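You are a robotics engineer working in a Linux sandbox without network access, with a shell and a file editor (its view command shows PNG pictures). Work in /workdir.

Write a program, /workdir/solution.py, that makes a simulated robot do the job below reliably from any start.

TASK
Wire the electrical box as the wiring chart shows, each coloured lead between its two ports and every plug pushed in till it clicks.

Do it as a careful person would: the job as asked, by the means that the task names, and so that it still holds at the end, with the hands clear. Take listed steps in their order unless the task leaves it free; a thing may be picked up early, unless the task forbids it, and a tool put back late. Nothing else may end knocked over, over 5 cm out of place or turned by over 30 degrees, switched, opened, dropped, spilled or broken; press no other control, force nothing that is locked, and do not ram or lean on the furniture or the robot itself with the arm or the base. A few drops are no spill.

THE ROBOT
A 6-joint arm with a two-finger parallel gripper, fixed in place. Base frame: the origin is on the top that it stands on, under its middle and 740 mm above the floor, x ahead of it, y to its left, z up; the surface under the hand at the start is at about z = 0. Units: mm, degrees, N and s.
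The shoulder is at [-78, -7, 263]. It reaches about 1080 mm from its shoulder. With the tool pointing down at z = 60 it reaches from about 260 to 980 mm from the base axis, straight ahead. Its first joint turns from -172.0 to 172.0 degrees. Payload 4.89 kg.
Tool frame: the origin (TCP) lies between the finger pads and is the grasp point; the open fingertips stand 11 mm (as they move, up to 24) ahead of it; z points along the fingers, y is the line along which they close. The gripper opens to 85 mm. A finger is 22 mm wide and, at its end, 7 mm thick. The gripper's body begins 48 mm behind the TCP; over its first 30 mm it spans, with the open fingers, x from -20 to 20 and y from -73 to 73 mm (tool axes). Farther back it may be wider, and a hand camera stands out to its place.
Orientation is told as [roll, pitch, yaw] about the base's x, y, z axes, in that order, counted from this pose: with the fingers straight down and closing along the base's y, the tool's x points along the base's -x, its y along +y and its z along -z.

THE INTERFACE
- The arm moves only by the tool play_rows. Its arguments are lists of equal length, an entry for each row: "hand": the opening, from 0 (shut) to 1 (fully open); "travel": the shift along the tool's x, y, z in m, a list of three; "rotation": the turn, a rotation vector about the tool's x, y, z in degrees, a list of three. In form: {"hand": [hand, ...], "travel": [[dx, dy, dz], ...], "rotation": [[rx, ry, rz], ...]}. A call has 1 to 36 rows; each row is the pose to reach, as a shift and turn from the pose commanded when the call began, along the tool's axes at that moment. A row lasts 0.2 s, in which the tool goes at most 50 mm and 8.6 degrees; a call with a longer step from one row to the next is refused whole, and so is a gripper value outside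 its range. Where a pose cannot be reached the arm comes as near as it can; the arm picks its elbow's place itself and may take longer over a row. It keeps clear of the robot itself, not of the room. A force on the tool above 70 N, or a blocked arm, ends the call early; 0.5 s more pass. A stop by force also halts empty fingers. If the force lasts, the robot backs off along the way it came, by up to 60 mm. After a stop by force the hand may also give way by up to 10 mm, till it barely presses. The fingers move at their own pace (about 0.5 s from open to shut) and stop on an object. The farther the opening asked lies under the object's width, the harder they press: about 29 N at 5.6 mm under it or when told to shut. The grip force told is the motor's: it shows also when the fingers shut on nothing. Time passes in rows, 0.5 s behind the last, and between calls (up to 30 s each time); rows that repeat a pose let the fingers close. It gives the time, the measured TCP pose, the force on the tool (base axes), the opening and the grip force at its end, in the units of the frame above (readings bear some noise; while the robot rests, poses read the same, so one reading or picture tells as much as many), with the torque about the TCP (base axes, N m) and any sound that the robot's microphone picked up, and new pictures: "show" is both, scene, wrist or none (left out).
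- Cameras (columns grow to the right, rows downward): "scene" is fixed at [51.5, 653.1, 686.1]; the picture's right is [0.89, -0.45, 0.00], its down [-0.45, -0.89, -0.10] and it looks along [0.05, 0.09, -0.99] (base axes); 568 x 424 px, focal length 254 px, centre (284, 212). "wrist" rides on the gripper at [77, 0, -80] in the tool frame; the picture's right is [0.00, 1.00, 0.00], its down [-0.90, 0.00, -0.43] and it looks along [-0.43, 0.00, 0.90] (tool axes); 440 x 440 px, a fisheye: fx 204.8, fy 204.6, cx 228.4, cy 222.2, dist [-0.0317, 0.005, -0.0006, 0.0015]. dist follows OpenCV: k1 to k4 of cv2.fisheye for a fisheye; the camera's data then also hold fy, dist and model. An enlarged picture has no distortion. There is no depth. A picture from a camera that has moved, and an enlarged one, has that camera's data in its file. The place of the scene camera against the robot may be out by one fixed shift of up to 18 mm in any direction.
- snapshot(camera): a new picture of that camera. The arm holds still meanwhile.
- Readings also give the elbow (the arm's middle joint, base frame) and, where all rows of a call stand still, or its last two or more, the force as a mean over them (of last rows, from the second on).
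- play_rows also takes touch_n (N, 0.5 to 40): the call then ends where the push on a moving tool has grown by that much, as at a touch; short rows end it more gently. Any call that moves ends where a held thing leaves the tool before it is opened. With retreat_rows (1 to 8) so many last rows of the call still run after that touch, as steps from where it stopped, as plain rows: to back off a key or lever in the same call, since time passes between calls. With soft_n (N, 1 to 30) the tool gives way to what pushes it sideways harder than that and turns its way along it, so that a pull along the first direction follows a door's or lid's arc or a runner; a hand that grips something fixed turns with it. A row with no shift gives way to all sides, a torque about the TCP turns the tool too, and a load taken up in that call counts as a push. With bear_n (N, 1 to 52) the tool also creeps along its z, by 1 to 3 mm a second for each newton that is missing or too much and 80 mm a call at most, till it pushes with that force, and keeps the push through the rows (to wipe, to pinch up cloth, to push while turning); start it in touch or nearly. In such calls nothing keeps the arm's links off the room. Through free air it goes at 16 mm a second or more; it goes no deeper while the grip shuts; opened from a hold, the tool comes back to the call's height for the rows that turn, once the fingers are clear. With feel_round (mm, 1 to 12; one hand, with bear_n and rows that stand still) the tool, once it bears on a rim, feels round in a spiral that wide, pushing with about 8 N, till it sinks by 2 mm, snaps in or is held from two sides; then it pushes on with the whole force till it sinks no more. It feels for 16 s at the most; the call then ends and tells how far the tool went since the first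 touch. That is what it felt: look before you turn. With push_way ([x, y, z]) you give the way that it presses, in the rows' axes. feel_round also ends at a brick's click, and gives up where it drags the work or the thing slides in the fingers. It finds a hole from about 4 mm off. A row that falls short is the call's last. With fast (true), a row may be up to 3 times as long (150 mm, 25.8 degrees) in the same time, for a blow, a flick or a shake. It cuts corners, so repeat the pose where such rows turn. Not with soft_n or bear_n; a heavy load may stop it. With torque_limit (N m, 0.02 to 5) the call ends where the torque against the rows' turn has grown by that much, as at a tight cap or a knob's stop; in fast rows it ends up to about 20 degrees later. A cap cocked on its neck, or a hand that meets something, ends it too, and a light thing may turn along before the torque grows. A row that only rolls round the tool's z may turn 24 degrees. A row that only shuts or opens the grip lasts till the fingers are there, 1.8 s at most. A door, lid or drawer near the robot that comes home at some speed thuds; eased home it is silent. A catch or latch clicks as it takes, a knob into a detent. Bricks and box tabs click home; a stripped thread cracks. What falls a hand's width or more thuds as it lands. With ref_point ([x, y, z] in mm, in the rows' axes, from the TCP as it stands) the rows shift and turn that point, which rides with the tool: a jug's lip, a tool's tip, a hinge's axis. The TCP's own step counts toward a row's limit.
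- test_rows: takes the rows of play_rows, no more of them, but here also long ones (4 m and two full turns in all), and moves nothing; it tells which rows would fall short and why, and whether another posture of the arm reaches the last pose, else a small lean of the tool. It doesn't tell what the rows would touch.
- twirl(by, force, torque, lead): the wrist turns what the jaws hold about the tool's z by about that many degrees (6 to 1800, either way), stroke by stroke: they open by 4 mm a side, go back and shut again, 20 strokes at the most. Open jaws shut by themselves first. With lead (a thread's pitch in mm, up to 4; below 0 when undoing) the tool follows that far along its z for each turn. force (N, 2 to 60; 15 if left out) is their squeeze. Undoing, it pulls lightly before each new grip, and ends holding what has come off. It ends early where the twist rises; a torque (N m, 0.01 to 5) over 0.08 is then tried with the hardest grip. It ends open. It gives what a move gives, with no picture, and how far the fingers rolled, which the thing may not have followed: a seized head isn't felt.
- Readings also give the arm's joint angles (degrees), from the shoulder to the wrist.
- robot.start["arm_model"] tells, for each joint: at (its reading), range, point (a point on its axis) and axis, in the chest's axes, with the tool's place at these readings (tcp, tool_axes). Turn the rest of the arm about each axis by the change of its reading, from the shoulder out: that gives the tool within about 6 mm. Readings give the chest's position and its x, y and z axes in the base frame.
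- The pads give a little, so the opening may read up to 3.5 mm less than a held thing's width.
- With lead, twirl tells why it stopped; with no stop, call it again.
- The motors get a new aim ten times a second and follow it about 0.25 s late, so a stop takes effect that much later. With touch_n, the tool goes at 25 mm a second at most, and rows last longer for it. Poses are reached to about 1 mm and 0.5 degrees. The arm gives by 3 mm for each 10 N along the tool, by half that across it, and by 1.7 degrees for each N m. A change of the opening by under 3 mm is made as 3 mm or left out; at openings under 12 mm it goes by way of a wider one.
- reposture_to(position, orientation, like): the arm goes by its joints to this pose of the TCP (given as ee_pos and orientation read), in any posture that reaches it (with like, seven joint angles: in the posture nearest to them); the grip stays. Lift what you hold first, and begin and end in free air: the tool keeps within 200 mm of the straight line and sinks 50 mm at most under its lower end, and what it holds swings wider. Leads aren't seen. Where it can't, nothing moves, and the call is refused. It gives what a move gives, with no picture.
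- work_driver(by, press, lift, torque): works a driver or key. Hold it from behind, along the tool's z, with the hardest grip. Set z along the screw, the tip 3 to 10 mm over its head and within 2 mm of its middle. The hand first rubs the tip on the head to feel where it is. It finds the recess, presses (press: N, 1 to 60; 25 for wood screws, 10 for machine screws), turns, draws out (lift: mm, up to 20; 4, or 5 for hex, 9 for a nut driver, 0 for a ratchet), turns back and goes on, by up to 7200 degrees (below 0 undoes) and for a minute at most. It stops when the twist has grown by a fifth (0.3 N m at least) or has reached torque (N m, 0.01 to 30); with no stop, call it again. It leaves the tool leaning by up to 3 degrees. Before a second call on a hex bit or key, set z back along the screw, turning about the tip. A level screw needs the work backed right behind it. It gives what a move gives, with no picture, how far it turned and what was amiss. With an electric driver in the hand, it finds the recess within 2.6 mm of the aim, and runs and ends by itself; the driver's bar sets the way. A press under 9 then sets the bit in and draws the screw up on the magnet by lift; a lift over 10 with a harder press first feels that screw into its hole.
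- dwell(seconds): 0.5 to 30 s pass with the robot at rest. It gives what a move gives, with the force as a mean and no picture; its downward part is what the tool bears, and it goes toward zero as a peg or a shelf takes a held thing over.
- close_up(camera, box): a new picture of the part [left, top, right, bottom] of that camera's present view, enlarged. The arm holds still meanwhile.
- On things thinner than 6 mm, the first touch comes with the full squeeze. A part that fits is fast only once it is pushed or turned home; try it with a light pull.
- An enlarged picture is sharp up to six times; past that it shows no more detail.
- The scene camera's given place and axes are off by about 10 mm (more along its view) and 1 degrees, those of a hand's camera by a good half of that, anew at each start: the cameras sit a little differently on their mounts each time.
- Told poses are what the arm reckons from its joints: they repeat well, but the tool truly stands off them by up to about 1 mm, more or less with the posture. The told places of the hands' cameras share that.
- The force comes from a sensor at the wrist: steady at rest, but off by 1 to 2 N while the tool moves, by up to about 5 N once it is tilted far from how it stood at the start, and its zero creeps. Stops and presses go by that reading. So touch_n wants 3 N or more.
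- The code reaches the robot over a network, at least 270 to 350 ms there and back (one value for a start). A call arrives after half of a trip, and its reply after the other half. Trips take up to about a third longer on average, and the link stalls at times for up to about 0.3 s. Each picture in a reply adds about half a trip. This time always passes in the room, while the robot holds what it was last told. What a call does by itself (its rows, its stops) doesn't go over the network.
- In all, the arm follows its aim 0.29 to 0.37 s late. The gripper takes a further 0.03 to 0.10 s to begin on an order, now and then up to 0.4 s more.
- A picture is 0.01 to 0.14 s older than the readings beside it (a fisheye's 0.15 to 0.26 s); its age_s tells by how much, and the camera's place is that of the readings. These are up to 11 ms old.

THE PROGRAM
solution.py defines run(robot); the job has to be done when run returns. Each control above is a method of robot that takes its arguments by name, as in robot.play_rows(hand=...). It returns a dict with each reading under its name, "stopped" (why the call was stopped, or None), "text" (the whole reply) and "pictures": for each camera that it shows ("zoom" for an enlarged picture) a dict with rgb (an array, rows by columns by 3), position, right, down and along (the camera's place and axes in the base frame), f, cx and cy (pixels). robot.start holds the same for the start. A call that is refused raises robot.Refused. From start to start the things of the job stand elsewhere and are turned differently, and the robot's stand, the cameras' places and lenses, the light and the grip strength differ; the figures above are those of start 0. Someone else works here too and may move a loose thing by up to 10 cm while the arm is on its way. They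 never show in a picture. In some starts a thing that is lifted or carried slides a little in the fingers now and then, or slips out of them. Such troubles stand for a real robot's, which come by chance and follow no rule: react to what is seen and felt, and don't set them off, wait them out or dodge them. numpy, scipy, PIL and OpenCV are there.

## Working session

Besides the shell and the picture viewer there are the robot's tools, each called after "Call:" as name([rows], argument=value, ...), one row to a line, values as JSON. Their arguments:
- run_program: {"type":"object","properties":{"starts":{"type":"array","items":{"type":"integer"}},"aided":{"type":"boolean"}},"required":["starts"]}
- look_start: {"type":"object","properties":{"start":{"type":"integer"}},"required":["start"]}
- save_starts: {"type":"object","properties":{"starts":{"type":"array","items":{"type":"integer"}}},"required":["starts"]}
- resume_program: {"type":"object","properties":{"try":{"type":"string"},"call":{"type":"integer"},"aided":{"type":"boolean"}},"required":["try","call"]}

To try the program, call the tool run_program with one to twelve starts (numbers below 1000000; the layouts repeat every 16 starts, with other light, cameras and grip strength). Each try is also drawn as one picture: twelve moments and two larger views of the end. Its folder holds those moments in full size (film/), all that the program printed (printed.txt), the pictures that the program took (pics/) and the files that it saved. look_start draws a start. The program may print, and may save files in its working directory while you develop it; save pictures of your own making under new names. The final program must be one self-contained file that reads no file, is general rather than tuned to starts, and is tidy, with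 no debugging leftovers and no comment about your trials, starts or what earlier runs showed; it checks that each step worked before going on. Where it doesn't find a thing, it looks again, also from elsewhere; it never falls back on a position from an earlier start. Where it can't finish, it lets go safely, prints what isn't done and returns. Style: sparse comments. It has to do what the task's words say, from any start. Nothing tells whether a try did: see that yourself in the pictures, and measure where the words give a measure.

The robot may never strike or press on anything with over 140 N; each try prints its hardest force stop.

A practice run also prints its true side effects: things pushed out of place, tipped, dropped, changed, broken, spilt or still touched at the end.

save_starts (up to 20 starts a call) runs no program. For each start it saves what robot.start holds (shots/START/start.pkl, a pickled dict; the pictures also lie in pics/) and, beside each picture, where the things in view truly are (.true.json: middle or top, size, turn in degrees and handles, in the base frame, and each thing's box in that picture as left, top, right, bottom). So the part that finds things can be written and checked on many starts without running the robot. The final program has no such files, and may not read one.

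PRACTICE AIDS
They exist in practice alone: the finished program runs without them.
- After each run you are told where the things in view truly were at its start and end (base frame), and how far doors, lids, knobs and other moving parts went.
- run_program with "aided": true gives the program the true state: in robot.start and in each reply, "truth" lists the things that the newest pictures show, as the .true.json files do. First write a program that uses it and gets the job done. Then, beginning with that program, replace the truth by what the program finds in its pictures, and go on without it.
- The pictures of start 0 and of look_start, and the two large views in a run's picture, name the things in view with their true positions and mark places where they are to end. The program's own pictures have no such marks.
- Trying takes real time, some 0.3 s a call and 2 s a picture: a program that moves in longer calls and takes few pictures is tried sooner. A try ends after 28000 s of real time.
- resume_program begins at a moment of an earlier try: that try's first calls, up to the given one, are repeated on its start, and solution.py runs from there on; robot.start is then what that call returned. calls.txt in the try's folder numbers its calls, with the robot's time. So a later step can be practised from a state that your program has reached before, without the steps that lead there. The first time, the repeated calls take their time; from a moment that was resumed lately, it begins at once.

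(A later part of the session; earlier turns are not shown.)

```bash
cd /workdir && cat src/a_base.py src/b_arm.py
```

```text
"""Wires the electrical box: reads the chart, then plugs each lead into its two ports.

Work is done in a bench frame: origin on the table under the middle of the port face,
x into the box, y to the left, z up. A pose is (x, y, z, heading, tilt, roll), in mm and degrees.
"""
import collections
import functools
import itertools
import math

import cv2
import numpy as np
from numpy.lib.stride_tricks import sliding_window_view
from scipy.optimize import least_squares, linear_sum_assignment
from scipy.sparse.csgraph import dijkstra, minimum_spanning_tree
from scipy.spatial.transform import Rotation as Rot

COLOURS = ("red", "orange", "yellow", "green", "blue", "white")
WHITE = COLOURS.index("white")
HUES = np.array([4.0, 36.0, 54.0, 146.0, -150.0])
PORT_NAMES = ("1", "2", "3", "4", "5", "6", "COMP", "FAN", "PUMP", "VALVE", "FLOW", "ALARM")
PORTS = np.array([[0.0, pitch * (2.5 - i), z] for pitch, z in ((64, 40), (76, 106)) for i in range(6)])
MAT_HALF = (145.0, 420.0)
MAT_MIDDLE = -165.0
TABLE_EDGE = -340.0
BODY = np.array([16.0, 9.0, 7.0])
NOSE = np.array([5.0, 5.4, 3.4])
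LEAD_LENGTH = 300.0
FINGER_TIP = 23.5
FINGER_HALF = 11.0
FULL_OPEN = 85.0
TILT = 35.0
DOWN = np.diag([-1.0, 1.0, -1.0])
UP = np.array([0.0, 0.0, 1.0])


class Trouble(Exception):
    """A step did not work; the caller looks again and decides anew."""


def unit(v):
    return v / np.linalg.norm(v, axis=-1, keepdims=True)


def wrap(angle):
    return (angle + 180.0) % 360.0 - 180.0


def ahead(heading):
    return np.array([math.cos(math.radians(heading)), math.sin(math.radians(heading)), 0.0])


def bearing(way):
    return math.degrees(math.atan2(way[1], way[0]))


def turn(angles):
    """Axes (forward, left, up) for rows of (heading, tilt, roll); tilt lifts the front."""
    a = np.asarray(angles, float)
    return Rot.from_euler("ZXY", np.stack([a[..., 0], a[..., 2], -a[..., 1]], -1), degrees=True).as_matrix()


def angles_of(axes):
    heading, roll, dip = Rot.from_matrix(axes).as_euler("ZXY", degrees=True)
    return np.array([heading, -dip, roll])


def tool_axes(pose):
    return turn(np.asarray(pose, float)[..., 3:]) @ DOWN


def ramp(values, low, high):
    return np.clip((values - low) / (high - low), 0, 1)


def pose_at(point, heading=0.0, tilt=0.0, roll=0.0):
    return np.array([*point, heading, tilt, roll], float)


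def shifted(pose, by):
    return np.concatenate([pose[:3] + by, pose[3:]])


def compose(pose, local):
    axes = turn(pose[3:])
    return np.concatenate([pose[:3] + axes @ local[:3], angles_of(axes @ turn(local[3:]))])


def inverse(pose):
    axes = turn(pose[3:]).T
    return np.concatenate([-axes @ pose[:3], angles_of(axes)])


def raised(pose, height):
    return shifted(pose, UP * max(0.0, height - pose[2]))


def grid(origin, along_u, along_v, width, height):
    u, v = np.meshgrid(np.arange(width), np.arange(height))
    return np.asarray(origin, float) + u[..., None] * np.asarray(along_u) + v[..., None] * np.asarray(along_v)


def pixels(image, uv):
    """Bilinear values of an image at any array of pixel positions."""
    flat = np.ascontiguousarray(uv, np.float32).reshape(-1, 2)
    padded = np.concatenate([flat, np.zeros((-len(flat) % 512, 2), np.float32)]).reshape(-1, 512, 2)
    out = cv2.remap(image, padded, None, cv2.INTER_LINEAR, borderMode=cv2.BORDER_REPLICATE)
    return out.reshape(-1, *image.shape[2:])[:len(flat)].reshape(*uv.shape[:-1], *image.shape[2:])


class Block:
    """A box that the arm has to stay out of."""

    def __init__(self, low, high, pose=(0, 0, 0, 0, 0, 0)):
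        self.low, self.high = np.array(low, float), np.array(high, float)
        self.place, self.axes = np.array(pose[:3], float), turn(pose[3:])

    def distance(self, points):
        local = (points - self.place) @ self.axes
        return np.linalg.norm(np.maximum(np.maximum(self.low - local, local - self.high), 0), axis=-1)


class Frame:
    """Where the bench lies in the robot's base frame."""

    def __init__(self, x=0.0, y=0.0, z=0.0, heading=0.0):
        self.values = np.array([x, y, z, heading], float)
        self.origin = self.values[:3]
        self.axes = turn([heading, 0, 0])


class View:
    """A picture with its camera, in a given frame and with a correction of the camera's mount."""

    def __init__(self, picture, frame, mount=None):
        self.picture = picture
        self.rgb = picture.get("rgb")
        axes = np.stack([picture["right"], picture["down"], picture["along"]], 1).astype(float)
        place = np.array(picture["position"], float)
        if mount is not None:
            place = place + axes @ mount[:3]
            axes = axes @ Rot.from_rotvec(mount[3:], degrees=True).as_matrix()
        self.place = frame.axes.T @ (place - frame.origin)
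        self.axes = frame.axes.T @ axes
        self.focal = np.array([picture["f"], picture.get("fy", picture["f"])], float)
        self.centre = np.array([picture["cx"], picture["cy"]], float)
        self.dist = picture["dist"] if picture.get("model") == "fisheye" else None

    def project(self, points):
        p = (np.asarray(points, float) - self.place) @ self.axes
        if self.dist is None:
            return self.centre + self.focal * p[..., :2] / np.maximum(p[..., 2:], 1.0)
        radius = np.linalg.norm(p[..., :2], axis=-1, keepdims=True) + 1e-9
        angle = np.arctan2(radius, p[..., 2:])
        bent = angle * np.polyval([*self.dist[::-1], 1.0], angle ** 2)
        return self.centre + self.focal * p[..., :2] * bent / radius

    def sees(self, points, margin=2.0):
        uv = self.project(points)
        size = np.array(self.rgb.shape[1::-1])
        seen = np.all((uv > margin) & (uv < size - 1 - margin), -1) & ((points - self.place) @ self.axes[:, 2] > 20)
        if self.dist is not None:
            seen &= np.linalg.norm(uv - self.centre, axis=-1) < 0.48 * size[0]
        return seen

    def sample(self, points, image=None):
        return pixels(self.rgb if image is None else image, self.project(points))


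# ---------------------------------------------------------------- the arm

HOME = np.array([-170.0, 0.0, 220.0, 0.0, 10.0, 0.0])


def hand_spheres(opening):
    """Rows of (x, y, z, radius) in tool axes that cover the hand behind the pads."""
    half = opening / 2
    rows = [(0, 0, -78, 24), (0, 0, -115, 40), (0, 0, -150, 40), (0, 0, -190, 42),
            (84, 0, -92, 24), (55, 0, -115, 10), (-43, 0, -98, 18), (-43, 0, -116, 18)]
    for side, x in itertools.product((-1, 1), (-8, 8)):
        rows += [(0.5 * x, side * (half + 7), -2, 8), (x, side * (half + 12), -20, 12),
                 (x, side * (half + 24), -27, 11), (x, side * (half / 2 + 39), -48, 12),
                 (x, side * (half / 4 + 55), -70, 13), (x, side * 28, -76, 14)]
    return np.array(rows, float)


class Arm:
    """Moves the tool along checked paths and takes pictures with the wrist camera."""

    def __init__(self, robot):
        self.robot = robot
        self.reading = robot.start
        self.frame = Frame()
        self.mount = np.zeros(6)
        self.opening = min(FULL_OPEN, robot.start["grip_width"])
        self.aim = self.measured()
        self.heard = ""
        self.solids = []
        self.lens = {k: v for k, v in robot.start["pictures"]["wrist"].items() if k != "rgb"}
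        self.size = robot.start["pictures"]["wrist"]["rgb"].shape[0]
        camera = View(self.lens, self.frame)
        self.camera_place = self.aim[1].T @ (camera.place - self.aim[0])
        self.camera_axes = self.aim[1].T @ camera.axes
        self._measure_links(robot.start)

    def _measure_links(self, start):
        model = start["arm_model"]
        base, shoulder, _, elbow, wrist1, wrist2, flange = np.array(model["point"]) + start["chest position"]
        side, tool = np.array(model["axis"][1]), np.array(model["axis"][6])
        wrist3 = flange - tool * ((flange - wrist2) @ tool)
        self.base = base
        self.upper = np.linalg.norm(np.cross(elbow - shoulder, side))
        self.fore = np.linalg.norm(np.cross(wrist1 - elbow, side))
        self.offsets = [(p - base) @ side for p in (shoulder, elbow, wrist3)]
        self.wrist = np.linalg.norm(wrist3 - wrist2)
        self.tool = np.linalg.norm(np.array(model["tcp"]) + start["chest position"] - wrist3)
        self.ranges = np.array(model["range"], float)

    def measured(self):
        angles = Rot.from_euler("xyz", self.reading["orientation"], degrees=True)
        return np.array(self.reading["ee_pos"], float), angles.as_matrix() @ DOWN

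    def to_base(self, poses):
        return np.asarray(poses)[..., :3] @ self.frame.axes.T + self.frame.origin, self.frame.axes @ tool_axes(poses)

    def to_bench(self, place, axes):
        return self.unwound(np.concatenate([self.frame.axes.T @ (place - self.frame.origin),
                                            angles_of(self.frame.axes.T @ axes @ DOWN)]))

    @property
    def pose(self):
        return self.to_bench(*self.measured())

    @property
    def width(self):
        return self.reading["grip_width"]

    @property
    def force(self):
        return self.frame.axes.T @ np.array(self.reading.get("mean force", self.reading["ft_force"]), float)

    def solve(self, poses):
        """Inverse kinematics in the start's posture: joint angles and spheres along the links."""
        place, axes = self.to_base(np.atleast_2d(poses))
        along = axes[:, :, 2]
        wrist3 = place - self.tool * along
        out = wrist3 - self.base
        swing = np.arctan2(out[:, 1], out[:, 0]) - np.arcsin(np.clip(self.offsets[2] / np.hypot(*out[:, :2].T), -1, 1))
        radial = np.stack([np.cos(swing), np.sin(swing), 0 * swing], 1)
        side = np.cross(UP, radial)
        link = unit(np.cross(along, side))
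        wrist2 = wrist3 - self.wrist * link
        reach, rise = np.sum((wrist2 - self.base) * radial, 1), wrist2[:, 2] - self.base[2]
        cosine = (reach ** 2 + rise ** 2 - self.upper ** 2 - self.fore ** 2) / (2 * self.upper * self.fore)
        bend = np.arccos(np.clip(cosine, -1, 1))
        lean = np.arctan2(reach, rise) - np.arctan2(self.fore * np.sin(bend), self.upper + self.fore * np.cos(bend))
        roll = np.arctan2(np.sum(along * np.cross(link, -axes[:, :, 0]), 1), np.sum(link * -axes[:, :, 0], 1))
        elbow = self.base + self.upper * (radial * np.sin(lean)[:, None] + UP * np.cos(lean)[:, None])
        wrist1 = wrist2 - side * (self.offsets[2] - self.offsets[1])
        centres = [wrist3, wrist3 - 15 * along, wrist2, wrist2 - 15 * link, wrist1, wrist1 - 15 * side,
                   (wrist1 + wrist2) / 2, elbow + side * self.offsets[0]]
        centres += [wrist1 + t * (elbow - wrist1) for t in (0.15, 0.3, 0.45, 0.6, 1.0)]
        centres = (np.stack(centres, 1) - self.frame.origin) @ self.frame.axes
        return np.degrees(np.stack([swing, lean, bend, roll], 1)), centres

    def unwound(self, pose):
        """The same pose, with its heading counted so that the last joint stays within its range."""
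        pose = np.array(pose, float)
        swing, _, _, roll = self.solve(pose)[0][0]
        straight = swing - roll - self.frame.values[3]
        pose[3] = straight + wrap(pose[3] - straight)
        return pose

    def within_joints(self, poses):
        joints = self.solve(poses)[0]
        limits = self.ranges[[0, 1, 3, 6]] + [[2, -2], [2, -2], [10, 0], [2, -2]]
        return bool(np.all(joints > limits[:, 0]) and np.all(joints < limits[:, 1]))

    def clearance(self, poses, opening, tips=False, table=True, also=()):
        """The least distance of the links and the hand, with or without its fingertips, from solids and table."""
        poses = np.atleast_2d(poses)
        links, hand = self.solve(poses)[1], hand_spheres(opening)
        if tips:
            hand = np.concatenate([hand, [(x, y * (opening / 2 + 3), z, 6) for x in (-6, 6) for y in (-1, 1) for z in (8, 18)]])
        centres = np.concatenate([poses[:, None, :3] + hand[:, :3] @ tool_axes(poses).transpose(0, 2, 1), links], 1)
        radii = np.concatenate([hand[:, 3], np.full(links.shape[1], 58.0)])
        gaps = [solid.distance(centres) for solid in [*self.solids, *also]] + [centres[..., 2] + 1e3 * (not table)]
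        return float(np.min(np.array(gaps) - radii))

    def line(self, start, poses, step, swing=7.0, ease=1):
        """Rows through the poses; running means over so many rows ease the ends and the corners."""
        points = np.array([start] + [self.unwound(p) for p in poses])
        change = np.diff(points, axis=0)
        cost = np.maximum(np.linalg.norm(change[:, :3], axis=1) / step, np.linalg.norm(change[:, 3:], axis=1) / swing)
        knots = np.concatenate([[0], np.cumsum(cost + 1e-6)])
        count = math.ceil(knots[-1])
        window = np.ones(ease if count > 2 else 1)
        window = np.convolve(window, window) if ease > 3 else window
        at = np.arange(2 - len(window), count + len(window)) / count * knots[-1]
        return np.stack([np.convolve(np.interp(at, knots, column), window / window.sum(), "valid") for column in points.T], 1)

    def _relative(self, rows, opening):
        place, axes = self.to_base(rows)
        turns = Rot.from_matrix(self.aim[1].T @ axes).as_rotvec(degrees=True)
        for last, this in zip(turns, turns[1:]):
            if np.linalg.norm(this - last) > 200:
                this -= 360 * unit(this if this.any() else -last)
        return dict(hand=[float(np.clip(opening / FULL_OPEN, 0, 1))] * len(rows),
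                    travel=((place - self.aim[0]) @ self.aim[1] / 1000).tolist(), rotation=turns.tolist())

    def reaches(self, poses):
        """Asks the robot whether it can go through the poses without meeting itself."""
        if not self.within_joints(poses):
            return False
        rows = [self.to_bench(*self.aim)]
        for pose in poses:
            change = self.unwound(pose) - rows[-1]
            parts = 1 + int(abs(change[3]) // 80)
            rows += [rows[-1] + change * (k + 1) / parts for k in range(parts)]
        try:
            return "fall short" not in self.robot.test_rows(**self._relative(np.array(rows[1:]), self.opening))["text"]
        except self.robot.Refused:
            return False

    def route(self, goal, opening, then=(), heights=(150, 230, 90, 300)):
        """A clear way to a pose over the leads, from where further poses can be reached too; or None."""
        start = self.to_bench(*self.aim)
        margin = min(12.0, self.clearance([start, goal], opening, True) - 1.0)
        if not self.within_joints([goal, *then]) or self.clearance(goal, opening, True) < 5:
            return None
        ways = [[raised(start, height), raised(goal, height), goal] for height in heights]
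        ways.insert(0 if np.linalg.norm(goal[:3] - start[:3]) < 60 else 1, [goal])
        upright = pose_at(raised(start, 230)[:3], start[3])
        ways += [[raised(start, 150), HOME, raised(goal, 150), goal], [upright, HOME, raised(goal, 150), goal], [HOME, goal]]
        clear = (way for way in ways if self.clearance(self.line(start, way, 15.0), opening, True) > margin)
        return next((way for way in itertools.islice(clear, 4 if then else 8) if self.reaches([*way, *then])), None)

    def travel(self, goal, opening, **options):
        way = self.route(goal, opening, **options)
        return way is not None and not self.follow(way, opening=opening, rest=2)

    def _play(self, rows, **options):
        self.reading = self.robot.play_rows(**self._relative(rows, self.opening), **options)
        text = self.reading["text"]
        self.heard += " ".join(line for line in text.splitlines() if line.startswith("heard"))
        stopped = self.reading["stopped"] or ("out of reach" if "out of reach" in text else None)
        self.aim = self.measured() if stopped or "bear_n" in options else self.to_base(rows[-1])
        return stopped

    def follow(self, poses, step=45.0, ease=2, opening=None, rest=0, **options):
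        """Goes through the poses; returns why it was stopped, or None."""
        if opening is not None:
            self.opening = opening
        rows = self.line(self.to_bench(*self.aim), poses, step, ease=ease)
        rows = np.concatenate([rows, np.repeat(rows[-1:], rest, 0)])
        while len(rows):
            count = min(36, len(rows))
            while abs(rows[count - 1, 3] - rows[0, 3]) > 140:
                count -= 1
            stopped = self._play(rows[:count], **options)
            if stopped:
                return stopped
            rows = rows[count:]
        return None

    def go(self, poses, **options):
        stopped = self.follow(poses, **options)
        if stopped:
            raise Trouble(stopped)

    def settle(self, pose, tolerance=0.35):
        """Takes out what is left between the tool and a pose that it has just been sent to."""
        for _ in range(2):
            error = self.pose - self.unwound(pose)
            if np.linalg.norm(error[:3]) < tolerance and np.abs(error[3:]).max() < 0.4:
                break
            self.aim = self.measured()
            self.go([pose], rest=2)

    def grip(self, opening):
        self.opening = opening
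        self._play(np.repeat([self.to_bench(*self.aim)], 3, 0))

    def press(self, way, force, rows=5, **options):
        """Stands still and bears with the force along a way given in the bench frame."""
        way = self.aim[1].T @ self.frame.axes @ way
        return self._play(np.repeat([self.to_bench(*self.aim)], rows, 0), bear_n=force, push_way=way.tolist(), **options)

    def camera(self, pose=None):
        """The wrist camera at a pose, without a picture."""
        place, axes = self.measured() if pose is None else self.to_base(pose)
        right, down, along = (axes @ self.camera_axes).T
        lens = dict(self.lens, position=place + axes @ self.camera_place, right=right, down=down, along=along)
        return View(lens, self.frame, self.mount)

    def look(self, points, margin=4.0):
        """An enlarged wrist picture that takes in the points; the arm is at rest and free."""
        uv = self.camera().project(points).reshape(-1, 2)
        low, high = uv.min(0), uv.max(0)
        half = float(np.clip((high - low).max() / 2 + margin, self.size / 12, self.size * 0.3))
        u, v = np.clip((low + high) / 2, half, self.size - half)
        reply = self.robot.close_up(camera="wrist", box=[int(u - half), int(v - half), int(u + half), int(v + half)])
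        self.aim = self.measured()
        return View(reply["pictures"]["zoom"], self.frame, self.mount)
```

```bash
cd /workdir && cat src/d_plugs.py src/f_table.py
```

```text
# ---------------------------------------------------------------- seeing plugs

CORNERS = np.array(list(itertools.product((-1, 1), repeat=3)), float)
RING = np.array([[0, math.cos(a), math.sin(a)] for a in np.arange(12) * math.pi / 6])
PARTS = {"body": np.concatenate([CORNERS * (BODY - 1.5 * (1 - np.eye(3)[i])) for i in range(3)]),
         "nose": CORNERS * NOSE + [BODY[0] + NOSE[0], 0, 0],
         "cone": np.concatenate([RING * 3.75 + [-BODY[0], 0, 0], RING * 2.9 + [-BODY[0] - 6.7, 0, 0]])}
GROUND = grid([TABLE_EDGE + 8, -440, 0], [6, 0, 0], [0, 6, 0], 55, 148).reshape(-1, 3)
TABLE_GAIN = 0.38
CELL = 1.5
HEADINGS = np.arange(-180.0, 180.0, 10.0)


def on_mat(points, margin=0.0):
    return (np.abs(points[..., 0] - MAT_MIDDLE) < MAT_HALF[0] + margin) & (np.abs(points[..., 1]) < MAT_HALF[1] + margin)


def opponents(rgb):
    r, g, b = np.moveaxis(np.log(rgb + 12.0), -1, 0)
    return (r - (g + b) / 2) + 0.866j * (g - b)


def neutral_tint(view):
    """The camera's colour cast, from the bluish mat."""
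    points = GROUND[view.sees(GROUND) & on_mat(GROUND)]
    return opponents(np.median(view.sample(points), 0)) + 0.018 + 0.01j


class Sight:
    """A view taken apart into brightness and the colours of the leads."""

    def __init__(self, view, tint):
        self.view = view
        rgb = cv2.GaussianBlur(view.rgb.astype(np.float32), (0, 0), 0.6)
        colour = opponents(rgb) - tint
        off_hue = np.abs(wrap(np.angle(colour, deg=True)[..., None] - HUES))
        self.chroma = np.abs(colour).astype(np.float32)
        self.kind = np.where(off_hue.min(2) < 30, off_hue.argmin(2), -1)
        self.light = np.log(rgb.max(2) + 12)
        ground = GROUND[view.sees(GROUND)]
        levels = view.sample(ground, self.light) - TABLE_GAIN * ~on_mat(ground) if len(ground) > 20 else self.light
        self.mat_light = float(np.median(levels))

    def mask(self, colour):
        if colour == WHITE:
            return ramp(self.chroma, 0.16, 0.09) * ramp(self.light - self.mat_light, 0.1, 0.28)
        return ramp(self.chroma, 0.07, 0.15) * (self.kind == colour)

    def leads(self, points, hidden=()):
        """For each colour, how surely a lead shows at the points; white is told only from the dark mat."""
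        shown = np.ones(self.light.shape, np.float32)
        for plug in hidden:
            plug.paint(self.view, shown, 0, 3)
        masks = np.array([self.view.sample(points, self.mask(colour) * shown) for colour in range(len(COLOURS))])
        masks[WHITE] *= on_mat(points, -6)
        return masks * self.view.sees(points)

    def cores(self, points):
        """False on a map's cells where colour has only bled from a lead nearby."""
        chroma = self.view.sample(points, self.chroma)
        return (chroma > 0.6 * cv2.dilate(chroma, np.ones((9, 9)))) | (self.view.sample(points, self.mask(WHITE)) > 0.5)

    def tone(self, colour):
        """Falls at the outline of a plug of this colour."""
        if colour == WHITE:
            return self.light - 1.5 * np.clip(self.chroma - 0.08, 0, 0.3)
        return np.sqrt(self.chroma * (self.kind == colour) + np.float32(0.1))


class Plug:
    def __init__(self, colour, pose, score=0.0):
        self.colour, self.pose, self.score = colour, np.array(pose, float), score
        self.place, self.heading, self.axes = self.pose[:3], self.pose[3], turn(self.pose[3:])
        roll = wrap(2 * self.pose[5]) / 2
        self.on_side = abs(roll) > 65
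        self.half_width, self.half_height = BODY[[2, 1]] if self.on_side else BODY[1:]
        askew = roll - math.copysign(90, roll) * self.on_side
        propped = self.place[2] > self.half_height + 1.8 or abs(self.pose[4]) > 5
        height = max(self.place[2], self.half_height + BODY[0] * abs(self.axes[2, 0])) if propped else self.half_height
        lean = np.interp(abs(askew), (12, 12.1, 20, 44, 60), (0, 12, 20, 20, 34))
        self.upright = pose_at([*self.place[:2], height], wrap(self.heading), self.pose[4] * propped, math.copysign(lean, askew))

    def points(self, local):
        return self.place + np.asarray(local, float) @ self.axes.T

    def hull(self, view, part="body"):
        return cv2.convexHull(view.project(self.points(PARTS[part])).astype(np.float32))

    def paint(self, view, image, value, grow=0):
        for part in PARTS:
            hull = self.hull(view, part).round().astype(np.int32)
            cv2.fillConvexPoly(image, hull, value)
            cv2.polylines(image, [hull], True, value, 2 * grow + 1)

    def outline(self, view):
        """Points of the plug on its visible outline, their outward normals in the picture, and which are dark."""
        camera = (view.place - self.place) @ self.axes
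        hulls = {part: self.hull(view, part) for part in PARTS}
        in_front = {"nose": camera[0] > BODY[0], "cone": camera[0] < -BODY[0]}
        hiders = {"body": [part for part in in_front if in_front[part]],
                  "nose": [] if in_front["nose"] else ["body"], "cone": [] if in_front["cone"] else ["body"]}
        points, normals, dark = [], [], []
        for part, corners in PARTS.items():
            uv = view.project(self.points(corners))
            ring = cv2.convexHull(uv.astype(np.float32), returnPoints=False)[:, 0]
            lengths = np.linalg.norm(uv[np.roll(ring, -1)] - uv[ring], axis=1)
            ends = np.cumsum(lengths)
            for at in (np.arange(count := 48 if part == "body" else 14) + 0.5) / count * ends[-1]:
                k = int(np.searchsorted(ends, at))
                a, b, share = ring[k], ring[(k + 1) % len(ring)], 1 - (ends[k] - at) / lengths[k]
                pixel, (du, dv) = uv[a] + share * (uv[b] - uv[a]), (uv[b] - uv[a]) / lengths[k]
                if all(cv2.pointPolygonTest(hulls[other], tuple(pixel), False) < 0 for other in hiders[part]):
                    points.append(corners[a] + share * (corners[b] - corners[a]))
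                    normals.append(np.array([dv, -du]) * np.sign(np.dot([dv, -du], pixel - uv.mean(0))))
                    dark.append(part != "body")
        return np.array(points), np.array(normals), np.array(dark)


def outline_scorer(plug, sight, blur):
    """A function that rates poses near the plug's by the contrast along the outline, blurred over so many mm."""
    view = sight.view
    points, normals, dark = plug.outline(view)
    across = np.linalg.norm(np.ptp(view.project(plug.place + view.axes[:, :2].T * [[0.7], [-0.7]]), axis=0)) / 1.4
    reach = max(blur * across, 0.9)
    layers = cv2.GaussianBlur(np.dstack([sight.tone(plug.colour), -sight.light]), (0, 0), 0.5 * reach)
    layer = dark.astype(int)
    either_way = 0.6 if plug.colour == WHITE else 0.0

    def score(poses):
        uv = view.project(poses[:, None, :3] + points @ turn(poses[:, 3:]).transpose(0, 2, 1))
        drop = (pixels(layers, uv - reach * normals) - pixels(layers, uv + reach * normals))[:, np.arange(len(layer)), layer]
        drop = np.maximum(drop, -either_way * drop * ~dark)
        return np.mean(drop / (drop + np.where(dark, 0.35, 0.2)), 1)
    return score


def strain(poses, likely, freedom):
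    return 0.012 * np.log1p(np.sum(((poses - likely) / freedom) ** 2, -1))


def fit_plug(plug, sights, spread, blurs=(1.6, 0.8, 0.4), rest=None):
    """Moves a plug till its outline fits the pictures; rest draws it to a pose that it is likely to have."""
    noise = np.random.default_rng(0)
    spread = np.array(spread, float)
    step = np.diag(spread)
    for blur in blurs:
        scorers = [outline_scorer(plug, sight, blur) for sight in sights]
        pose = plug.pose
        for _ in range(5):
            moves = noise.standard_normal((110, 6)) @ step
            moves[0] = 0
            poses = pose + np.concatenate([moves[:, :3] @ turn([plug.heading, 0, 0]).T, moves[:, 3:]], 1)
            scores = np.mean([scorer(poses) for scorer in scorers], 0)
            best = np.argsort((0 if rest is None else strain(poses, *rest)) - scores)[:16]
            pose = poses[best[:8]].mean(0)
            values, vectors = np.linalg.eigh(0.7 * moves[best].T @ moves[best] / len(best) + 0.2 * step.T @ step)
            step = (vectors * np.sqrt(np.maximum(values, 0))).T
        plug = Plug(plug.colour, pose, float(np.mean([scorer(pose[None]) for scorer in scorers])))
        step = np.linalg.qr(np.concatenate([step, np.diag(0.12 * blur * spread)]))[1]
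    return plug


@functools.cache
def plug_kernels():
    """For each heading, the kernels that pick out a plug's body, its surroundings, and its dark ends."""
    offsets = grid([-36, -36, 0], [CELL, 0, 0], [0, CELL, 0], 49, 49).reshape(-1, 3)
    x, y, _ = np.moveaxis(offsets @ turn([[heading, 0, 0] for heading in HEADINGS]), -1, 0)

    def zone(at_x, half_x, at_y, half_y):
        weights = ramp(half_x - np.abs(x - at_x), -0.7, 0.7) * ramp(half_y - np.abs(np.abs(y) - at_y), -0.7, 0.7)
        return (weights / weights.sum(1, keepdims=True)).astype(np.float32).T
    nose, cord = zone(22, 4, 0, 5), zone(-29, 4, 0, 1.8)
    ends = 0.5 * zone(-20, 2.5, 0, 2.5) + 0.25 * nose - 0.25 * cord - 0.3 * zone(-22, 4, 8, 3) - 0.2 * zone(23, 4, 12, 3)
    return zone(0, 15, 0, 7), 0.15 * cord - 0.2 * nose - 0.2 * zone(0, 14, 14, 3), ends


def find_plugs(sight, colour, low, high, seated, solids):
    """The loose plugs of a colour that lie between two corners on the table, best first."""
    view, low = sight.view, np.array(low, float) - 36
    points = grid([*low, 11], [CELL, 0, 0], [0, CELL, 0], *((np.array(high) + 36 - low) / CELL).astype(int))
    free = np.ones(sight.light.shape, np.float32)
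    for plug in seated:
        plug.paint(view, free, 0, 2)
    valid = view.sees(points) * view.sample(points, free) * np.all([solid.distance(points - [8, 0, 0]) > 0 for solid in solids], 0)
    body = (view.sample(points, sight.mask(colour)) * valid).astype(np.float32)
    hollows = cv2.morphologyEx(view.sample(points, sight.light), cv2.MORPH_BLACKHAT, np.ones((11, 11)))
    dark = (ramp(hollows, 0.1, 0.55) * valid).astype(np.float32)
    likely = (cv2.blur(body, (9, 9)) > 0.55) & (cv2.dilate(dark, np.ones((33, 33))) > 0.3)
    v, u = np.nonzero(likely[24:-24, 24:-24])
    if not len(v):
        return []
    body, dark = (sliding_window_view(layer, (49, 49))[v, u].reshape(len(v), -1) for layer in (body, dark))
    inner, around, ends = plug_kernels()
    match = (body @ inner) ** 2 * (0.45 + body @ around + dark @ ends)
    places, found = points[v + 24, u + 24] - 4 * UP, []
    while match.max() > 0.45 and len(found) < 8:
        k, first = np.unravel_index(match.argmax(), match.shape)
        gaps = np.linalg.norm(places - places[k], axis=1)
        for way in (first, (first + len(HEADINGS) // 2) % len(HEADINGS)):
            plug = fit_plug(Plug(colour, pose_at(places[k], HEADINGS[way])), [sight], (2.5, 2.5, 0, 6, 0, 0), (1.6, 0.8))
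            plug.score += 0.5 * match[gaps < 4, way].max()
            found.append(plug)
        match[gaps < 14] = 0
    return distinct(found)


def distinct(plugs):
    """Leaves out the plugs that claim a part of a better one."""
    spine = [[x, 0, 0] for x in (-20, -8, 0, 8, 21)]
    kept = []
    for plug in sorted(plugs, key=lambda p: -p.score):
        if all(np.linalg.norm(plug.points(spine)[:, None] - other.points(spine), axis=2).min() > 7.5 for other in kept):
            kept.append(plug)
    return kept


def settle_plug(plug, sights):
    """The exact pose of a plug on the table: flat, on its side, or propped up and twisted by a cord."""
    fits = []
    for roll, height, freedom in ((0, BODY[2], 1), (90, BODY[1], 1), (30, 13, 2.5), (-30, 13, 2.5), (65, 13, 2.5), (-65, 13, 2.5)):
        start = pose_at([*plug.place[:2], height], plug.heading, 8 * (1 - freedom), roll)
        rest = start, np.array([1e3, 1e3, 1.0, 1e3, 3.0, 5.0]) * freedom ** 2
        fit = fit_plug(Plug(plug.colour, start), sights, (2, 2, 0, 4, 0, 0), (1.6, 0.7))
        fit = fit_plug(fit, sights, (1.5, 1, 1.5 * freedom, 2, 4 * freedom, 6 * freedom), (1.2, 0.6, 0.35), rest)
        fits.append((fit.score - 0.015 * (freedom - 1), fit))
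    return max(fits, key=lambda pair: pair[0])[1]


# ---------------------------------------------------------------- the leads on the table, and where to take hold

MAP = grid([TABLE_EDGE + 10, -480, 3], [1, 0, 0], [0, 1, 0], 330, 960)
NEAR = grid([-45, -30, 0], [1, 0, 0], [0, 1, 0], 91, 61)
GRASP_OPENING = 28.0
Hold = collections.namedtuple("Hold", "point heading length end")


def band(points, width):
    """The cells of the map along a line through points on the table."""
    cells = np.zeros(MAP.shape[:2], np.uint8)
    cv2.polylines(cells, [(np.array(points)[:, :2] - MAP[0, 0, :2]).round().astype(np.int32)], False, 1, width)
    return cells > 0


def without_specks(mask):
    """Where leads cross, their colours mix into specks of a third."""
    _, pieces, stats, _ = cv2.connectedComponentsWithStats(cv2.medianBlur(mask.astype(np.uint8), 3))
    return (pieces > 0) & (stats[pieces, 4] > 80)


class Table:
    """The loose plugs, and a map of the cords, from pictures taken at one place above the mat."""

    def __init__(self, sights, spans, wanted, seated, solids, doubt):
        self.sights = sights
        found = [plug for sight, (low, high) in zip(sights, spans) for colour in np.flatnonzero(wanted)
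                 for plug in find_plugs(sight, colour, (TABLE_EDGE + 5, low), (70, high), seated, solids)]
        found = [plug for plug in distinct(found) if plug.score > (0.6 if plug.colour == WHITE else 0.4)]
        found.sort(key=lambda plug: doubt(plug) - plug.score)
        self.plugs = [plug for colour, count in enumerate(wanted) for plug in [p for p in found if p.colour == colour][:count]]
        masks = np.max([sight.leads(MAP) * sight.cores(MAP) for sight in sights], 0) > 0.5
        self.masks = np.array([without_specks(mask) for mask in masks])

    def sight_of(self, plug):
        return min(self.sights, key=lambda sight: np.linalg.norm(sight.view.project(plug.place) - len(sight.light) / 2))

    def others(self, plug):
        return [other for other in self.plugs if np.linalg.norm(other.place - plug.place) > 14]

    def partner(self, plug):
        return next((other for other in self.others(plug) if other.colour == plug.colour), None)

    def breaks(self, colour, other):
        """How often the other lead interrupts this one in the pictures, by lying over it."""
        own = self.masks[colour].astype(np.uint8)
        for plug in self.plugs:
            if plug.colour == colour:
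                own |= band(plug.points([[-12, 0, 0], [-27, 0, 0]]), 5)
        _, pieces, stats, _ = cv2.connectedComponentsWithStats(own)
        joined = cv2.connectedComponents(own | cv2.dilate(self.masks[other].astype(np.uint8), np.ones((7, 7))))[1]
        groups = [joined[pieces == k][0] for k in np.flatnonzero(stats[:, 4] > 30)[1:]]
        return len(groups) - len(set(groups))

    def meet(self, colour, other):
        """Whether two leads touch or cross."""
        own, strange = (np.any([self.masks[k]] + [band(plug.points([[-22, 0, 0], [20, 0, 0]]), 12) for plug in self.plugs if plug.colour == k], 0)
                        for k in (colour, other))
        return np.sum((cv2.dilate(strange.astype(np.uint8), np.ones((8, 8))) > 0) & own & (MAP[..., 0] < -50)) > 6

    def litter(self, colours, points, width):
        """The area of these leads, in square centimetres, along a line on the table."""
        return float(self.masks[:, band(points, width)][list(colours)].any(0).sum()) / 100

    def beside(self, cells, reach):
        """The loose plugs that lie within reach of these cells of the map."""
        return frozenset(plug for plug in self.plugs if np.any(cells & band([plug.place, plug.place], 2 * reach)))

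    def cord_holds(self, colour, origin):
        """Clear, straight places in the half of a cord that is farther from the origin, best first."""
        own = self.masks[colour].astype(np.uint8)
        bodies = cv2.morphologyEx(own, cv2.MORPH_OPEN, np.ones((12, 12)))
        room = cv2.distanceTransform(1 - (bodies | np.delete(self.masks, colour, 0).any(0)), cv2.DIST_L2, 3)
        cord = (own > 0) & (room > 3)
        cells = MAP[cord]
        if len(cells) < 60:
            return []
        picked = np.unique(cells // 7, axis=0, return_index=True)[1]
        points, room = cells[picked], room[cord][picked]
        gaps = np.linalg.norm(points[:, None] - points, axis=2)
        start = np.linalg.norm(points - origin, axis=1)
        links = np.maximum(gaps * (gaps < 15), minimum_spanning_tree(gaps * (gaps < 120)).toarray())
        lengths = start.min() + dijkstra(links, directed=False, indices=start.argmin())
        ends = [plug.place for plug in self.plugs if plug.colour == colour and np.linalg.norm(plug.place - origin) > 5]
        end = ends[0] if ends else points[np.where(np.isfinite(lengths), lengths, 0).argmax()]
        holds = []
        for k in np.flatnonzero((lengths > 130) & (lengths < LEAD_LENGTH) & (room > 13)):
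            near = cells[np.linalg.norm(cells - points[k], axis=1) < 18]
            _, spread, axes = np.linalg.svd(near - near.mean(0), full_matrices=False)
            if len(near) > 60 and spread[1] < 0.35 * spread[0]:
                holds.append((min(room[k], 24) + 0.15 * lengths[k], Hold(near.mean(0), bearing(axes[0]), lengths[k], end)))
        return [hold for _, hold in sorted(holds, key=lambda pair: -pair[0])]


class Grasp:
    """A way to take a plug: the tool's lean, its turn, how far forward, and how high the fingertips stay."""

    def __init__(self, tilt, roll, flip, along, low):
        self.lean, self.along, self.low = (flip, tilt, roll), along, low

    def cost(self, direct):
        """Leaning back suits plugging in; for a plug that has to be laid down again, upright is best."""
        flip, tilt, roll = self.lean
        leaning = abs(abs(tilt) - TILT) / 40 + flip / 180 if direct else 2.0 + abs(tilt) / 40 + flip / 400
        return leaning + abs(roll) / 15 + abs(self.along + 1.5) / 16 + self.low / 20

    def local(self, plug, level=False):
        """The tool in the plug's axes; with level, as it is once the pads have squared the plug up."""
        flip, tilt, roll = self.lean
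        pose = pose_at((0, 0, 0), flip, tilt, 0 if level else roll)
        across, closing, along = tool_axes(pose).T
        height = self.low + FINGER_HALF * abs(across[2]) + 18 * abs(closing[2]) - plug.half_height
        return shifted(pose, [self.along, 0, height] + 0.1 * tilt * ahead(flip) - FINGER_TIP * along)

    def pose(self, plug):
        """The tool on the bench, raised where a fingertip would meet the table."""
        pose = compose(plug.upright, self.local(plug))
        across, closing, along = tool_axes(pose).T
        lowest = pose[2] + FINGER_TIP * along[2] - FINGER_HALF * abs(across[2]) - 18 * abs(closing[2])
        up = turn(plug.upright[3:])[:, 2]
        return shifted(pose, up / up[2] * max(0.0, 1.0 - lowest))

    def obstruction(self, plug, around):
        """How much lies where the fingers would come down and close."""
        cords, bodies, cover = around
        pose = self.local(plug, True)
        across, _, along = tool_axes(pose).T
        x, y = NEAR[..., 0], np.abs(NEAR[..., 1])

        def under(height):
            offset = np.stack([x, 0 * x, 0 * x + height - plug.half_height], -1) - pose[:3]
            return (np.abs(offset @ across) < FINGER_HALF + 1.5) & (offset @ along < FINGER_TIP + 0.5)
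        swept = (y > plug.half_width) & (y < GRASP_OPENING / 2 + 9)
        low, high = under(4.2) * (self.low < 4.2), under(8) | under(13)
        return float(np.sum(swept * (cords * (low / 12 + high / 250) + bodies * high / 8) + cover * high / 3))


PLUGGING_GRASPS = [Grasp(sign * back, 0, flip, along, low) for sign, flip in ((1, 0), (-1, 180))
                   for back in (35, 29, 41, 52) for along in (-1.5, -6) for low in (1.5, 5.2)]
GRASPS = PLUGGING_GRASPS + [Grasp(*values) for values in itertools.product(
    (15, 0, -15), (0, -10, 10, -20, 20), (0, 180), (0, -13, 13), (1.5, 5.2))]
GRASPS += [Grasp(-sign * 30, 0, flip, along, low) for sign, flip in ((1, 0), (-1, 180)) for along in (0, 13) for low in (1.5, 5.2)]


def surroundings(plug, sight, others, plugged):
    """Maps round a plug, in its axes: cords beside it, higher things beside it, and cords over it."""
    ground = plug.place * [1, 1, 0] + NEAR @ turn([plug.heading, 0, 0]).T
    cords = sight.leads(ground + 3 * UP, [plug]).max(0)
    high = sight.leads(ground + 11 * UP, [plug])
    bodies = cv2.morphologyEx(high.max(0), cv2.MORPH_OPEN, np.ones((10, 10)))
    bodies = np.maximum(bodies, 0.3 * high[plugged].max(0, initial=0) * (ground[..., 0] > -135))
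    for other in others:
        local = (ground + other.place[2] * UP - other.place) @ other.axes
        bodies = np.maximum(bodies, (np.abs(local[..., 0] - 2) < 24) & (np.abs(local[..., 1]) < BODY[1]))
    on_top = sight.leads(ground + (plug.place[2] + plug.half_height + 2) * UP)
    strange = np.delete(on_top, plug.colour, 0).max(0) * (on_top[plug.colour] < 0.3)
    return cords, bodies, cv2.erode(strange, np.ones((2, 2))) * (np.abs(NEAR[..., 0]) < 15) * (np.abs(NEAR[..., 1]) < 6)
```

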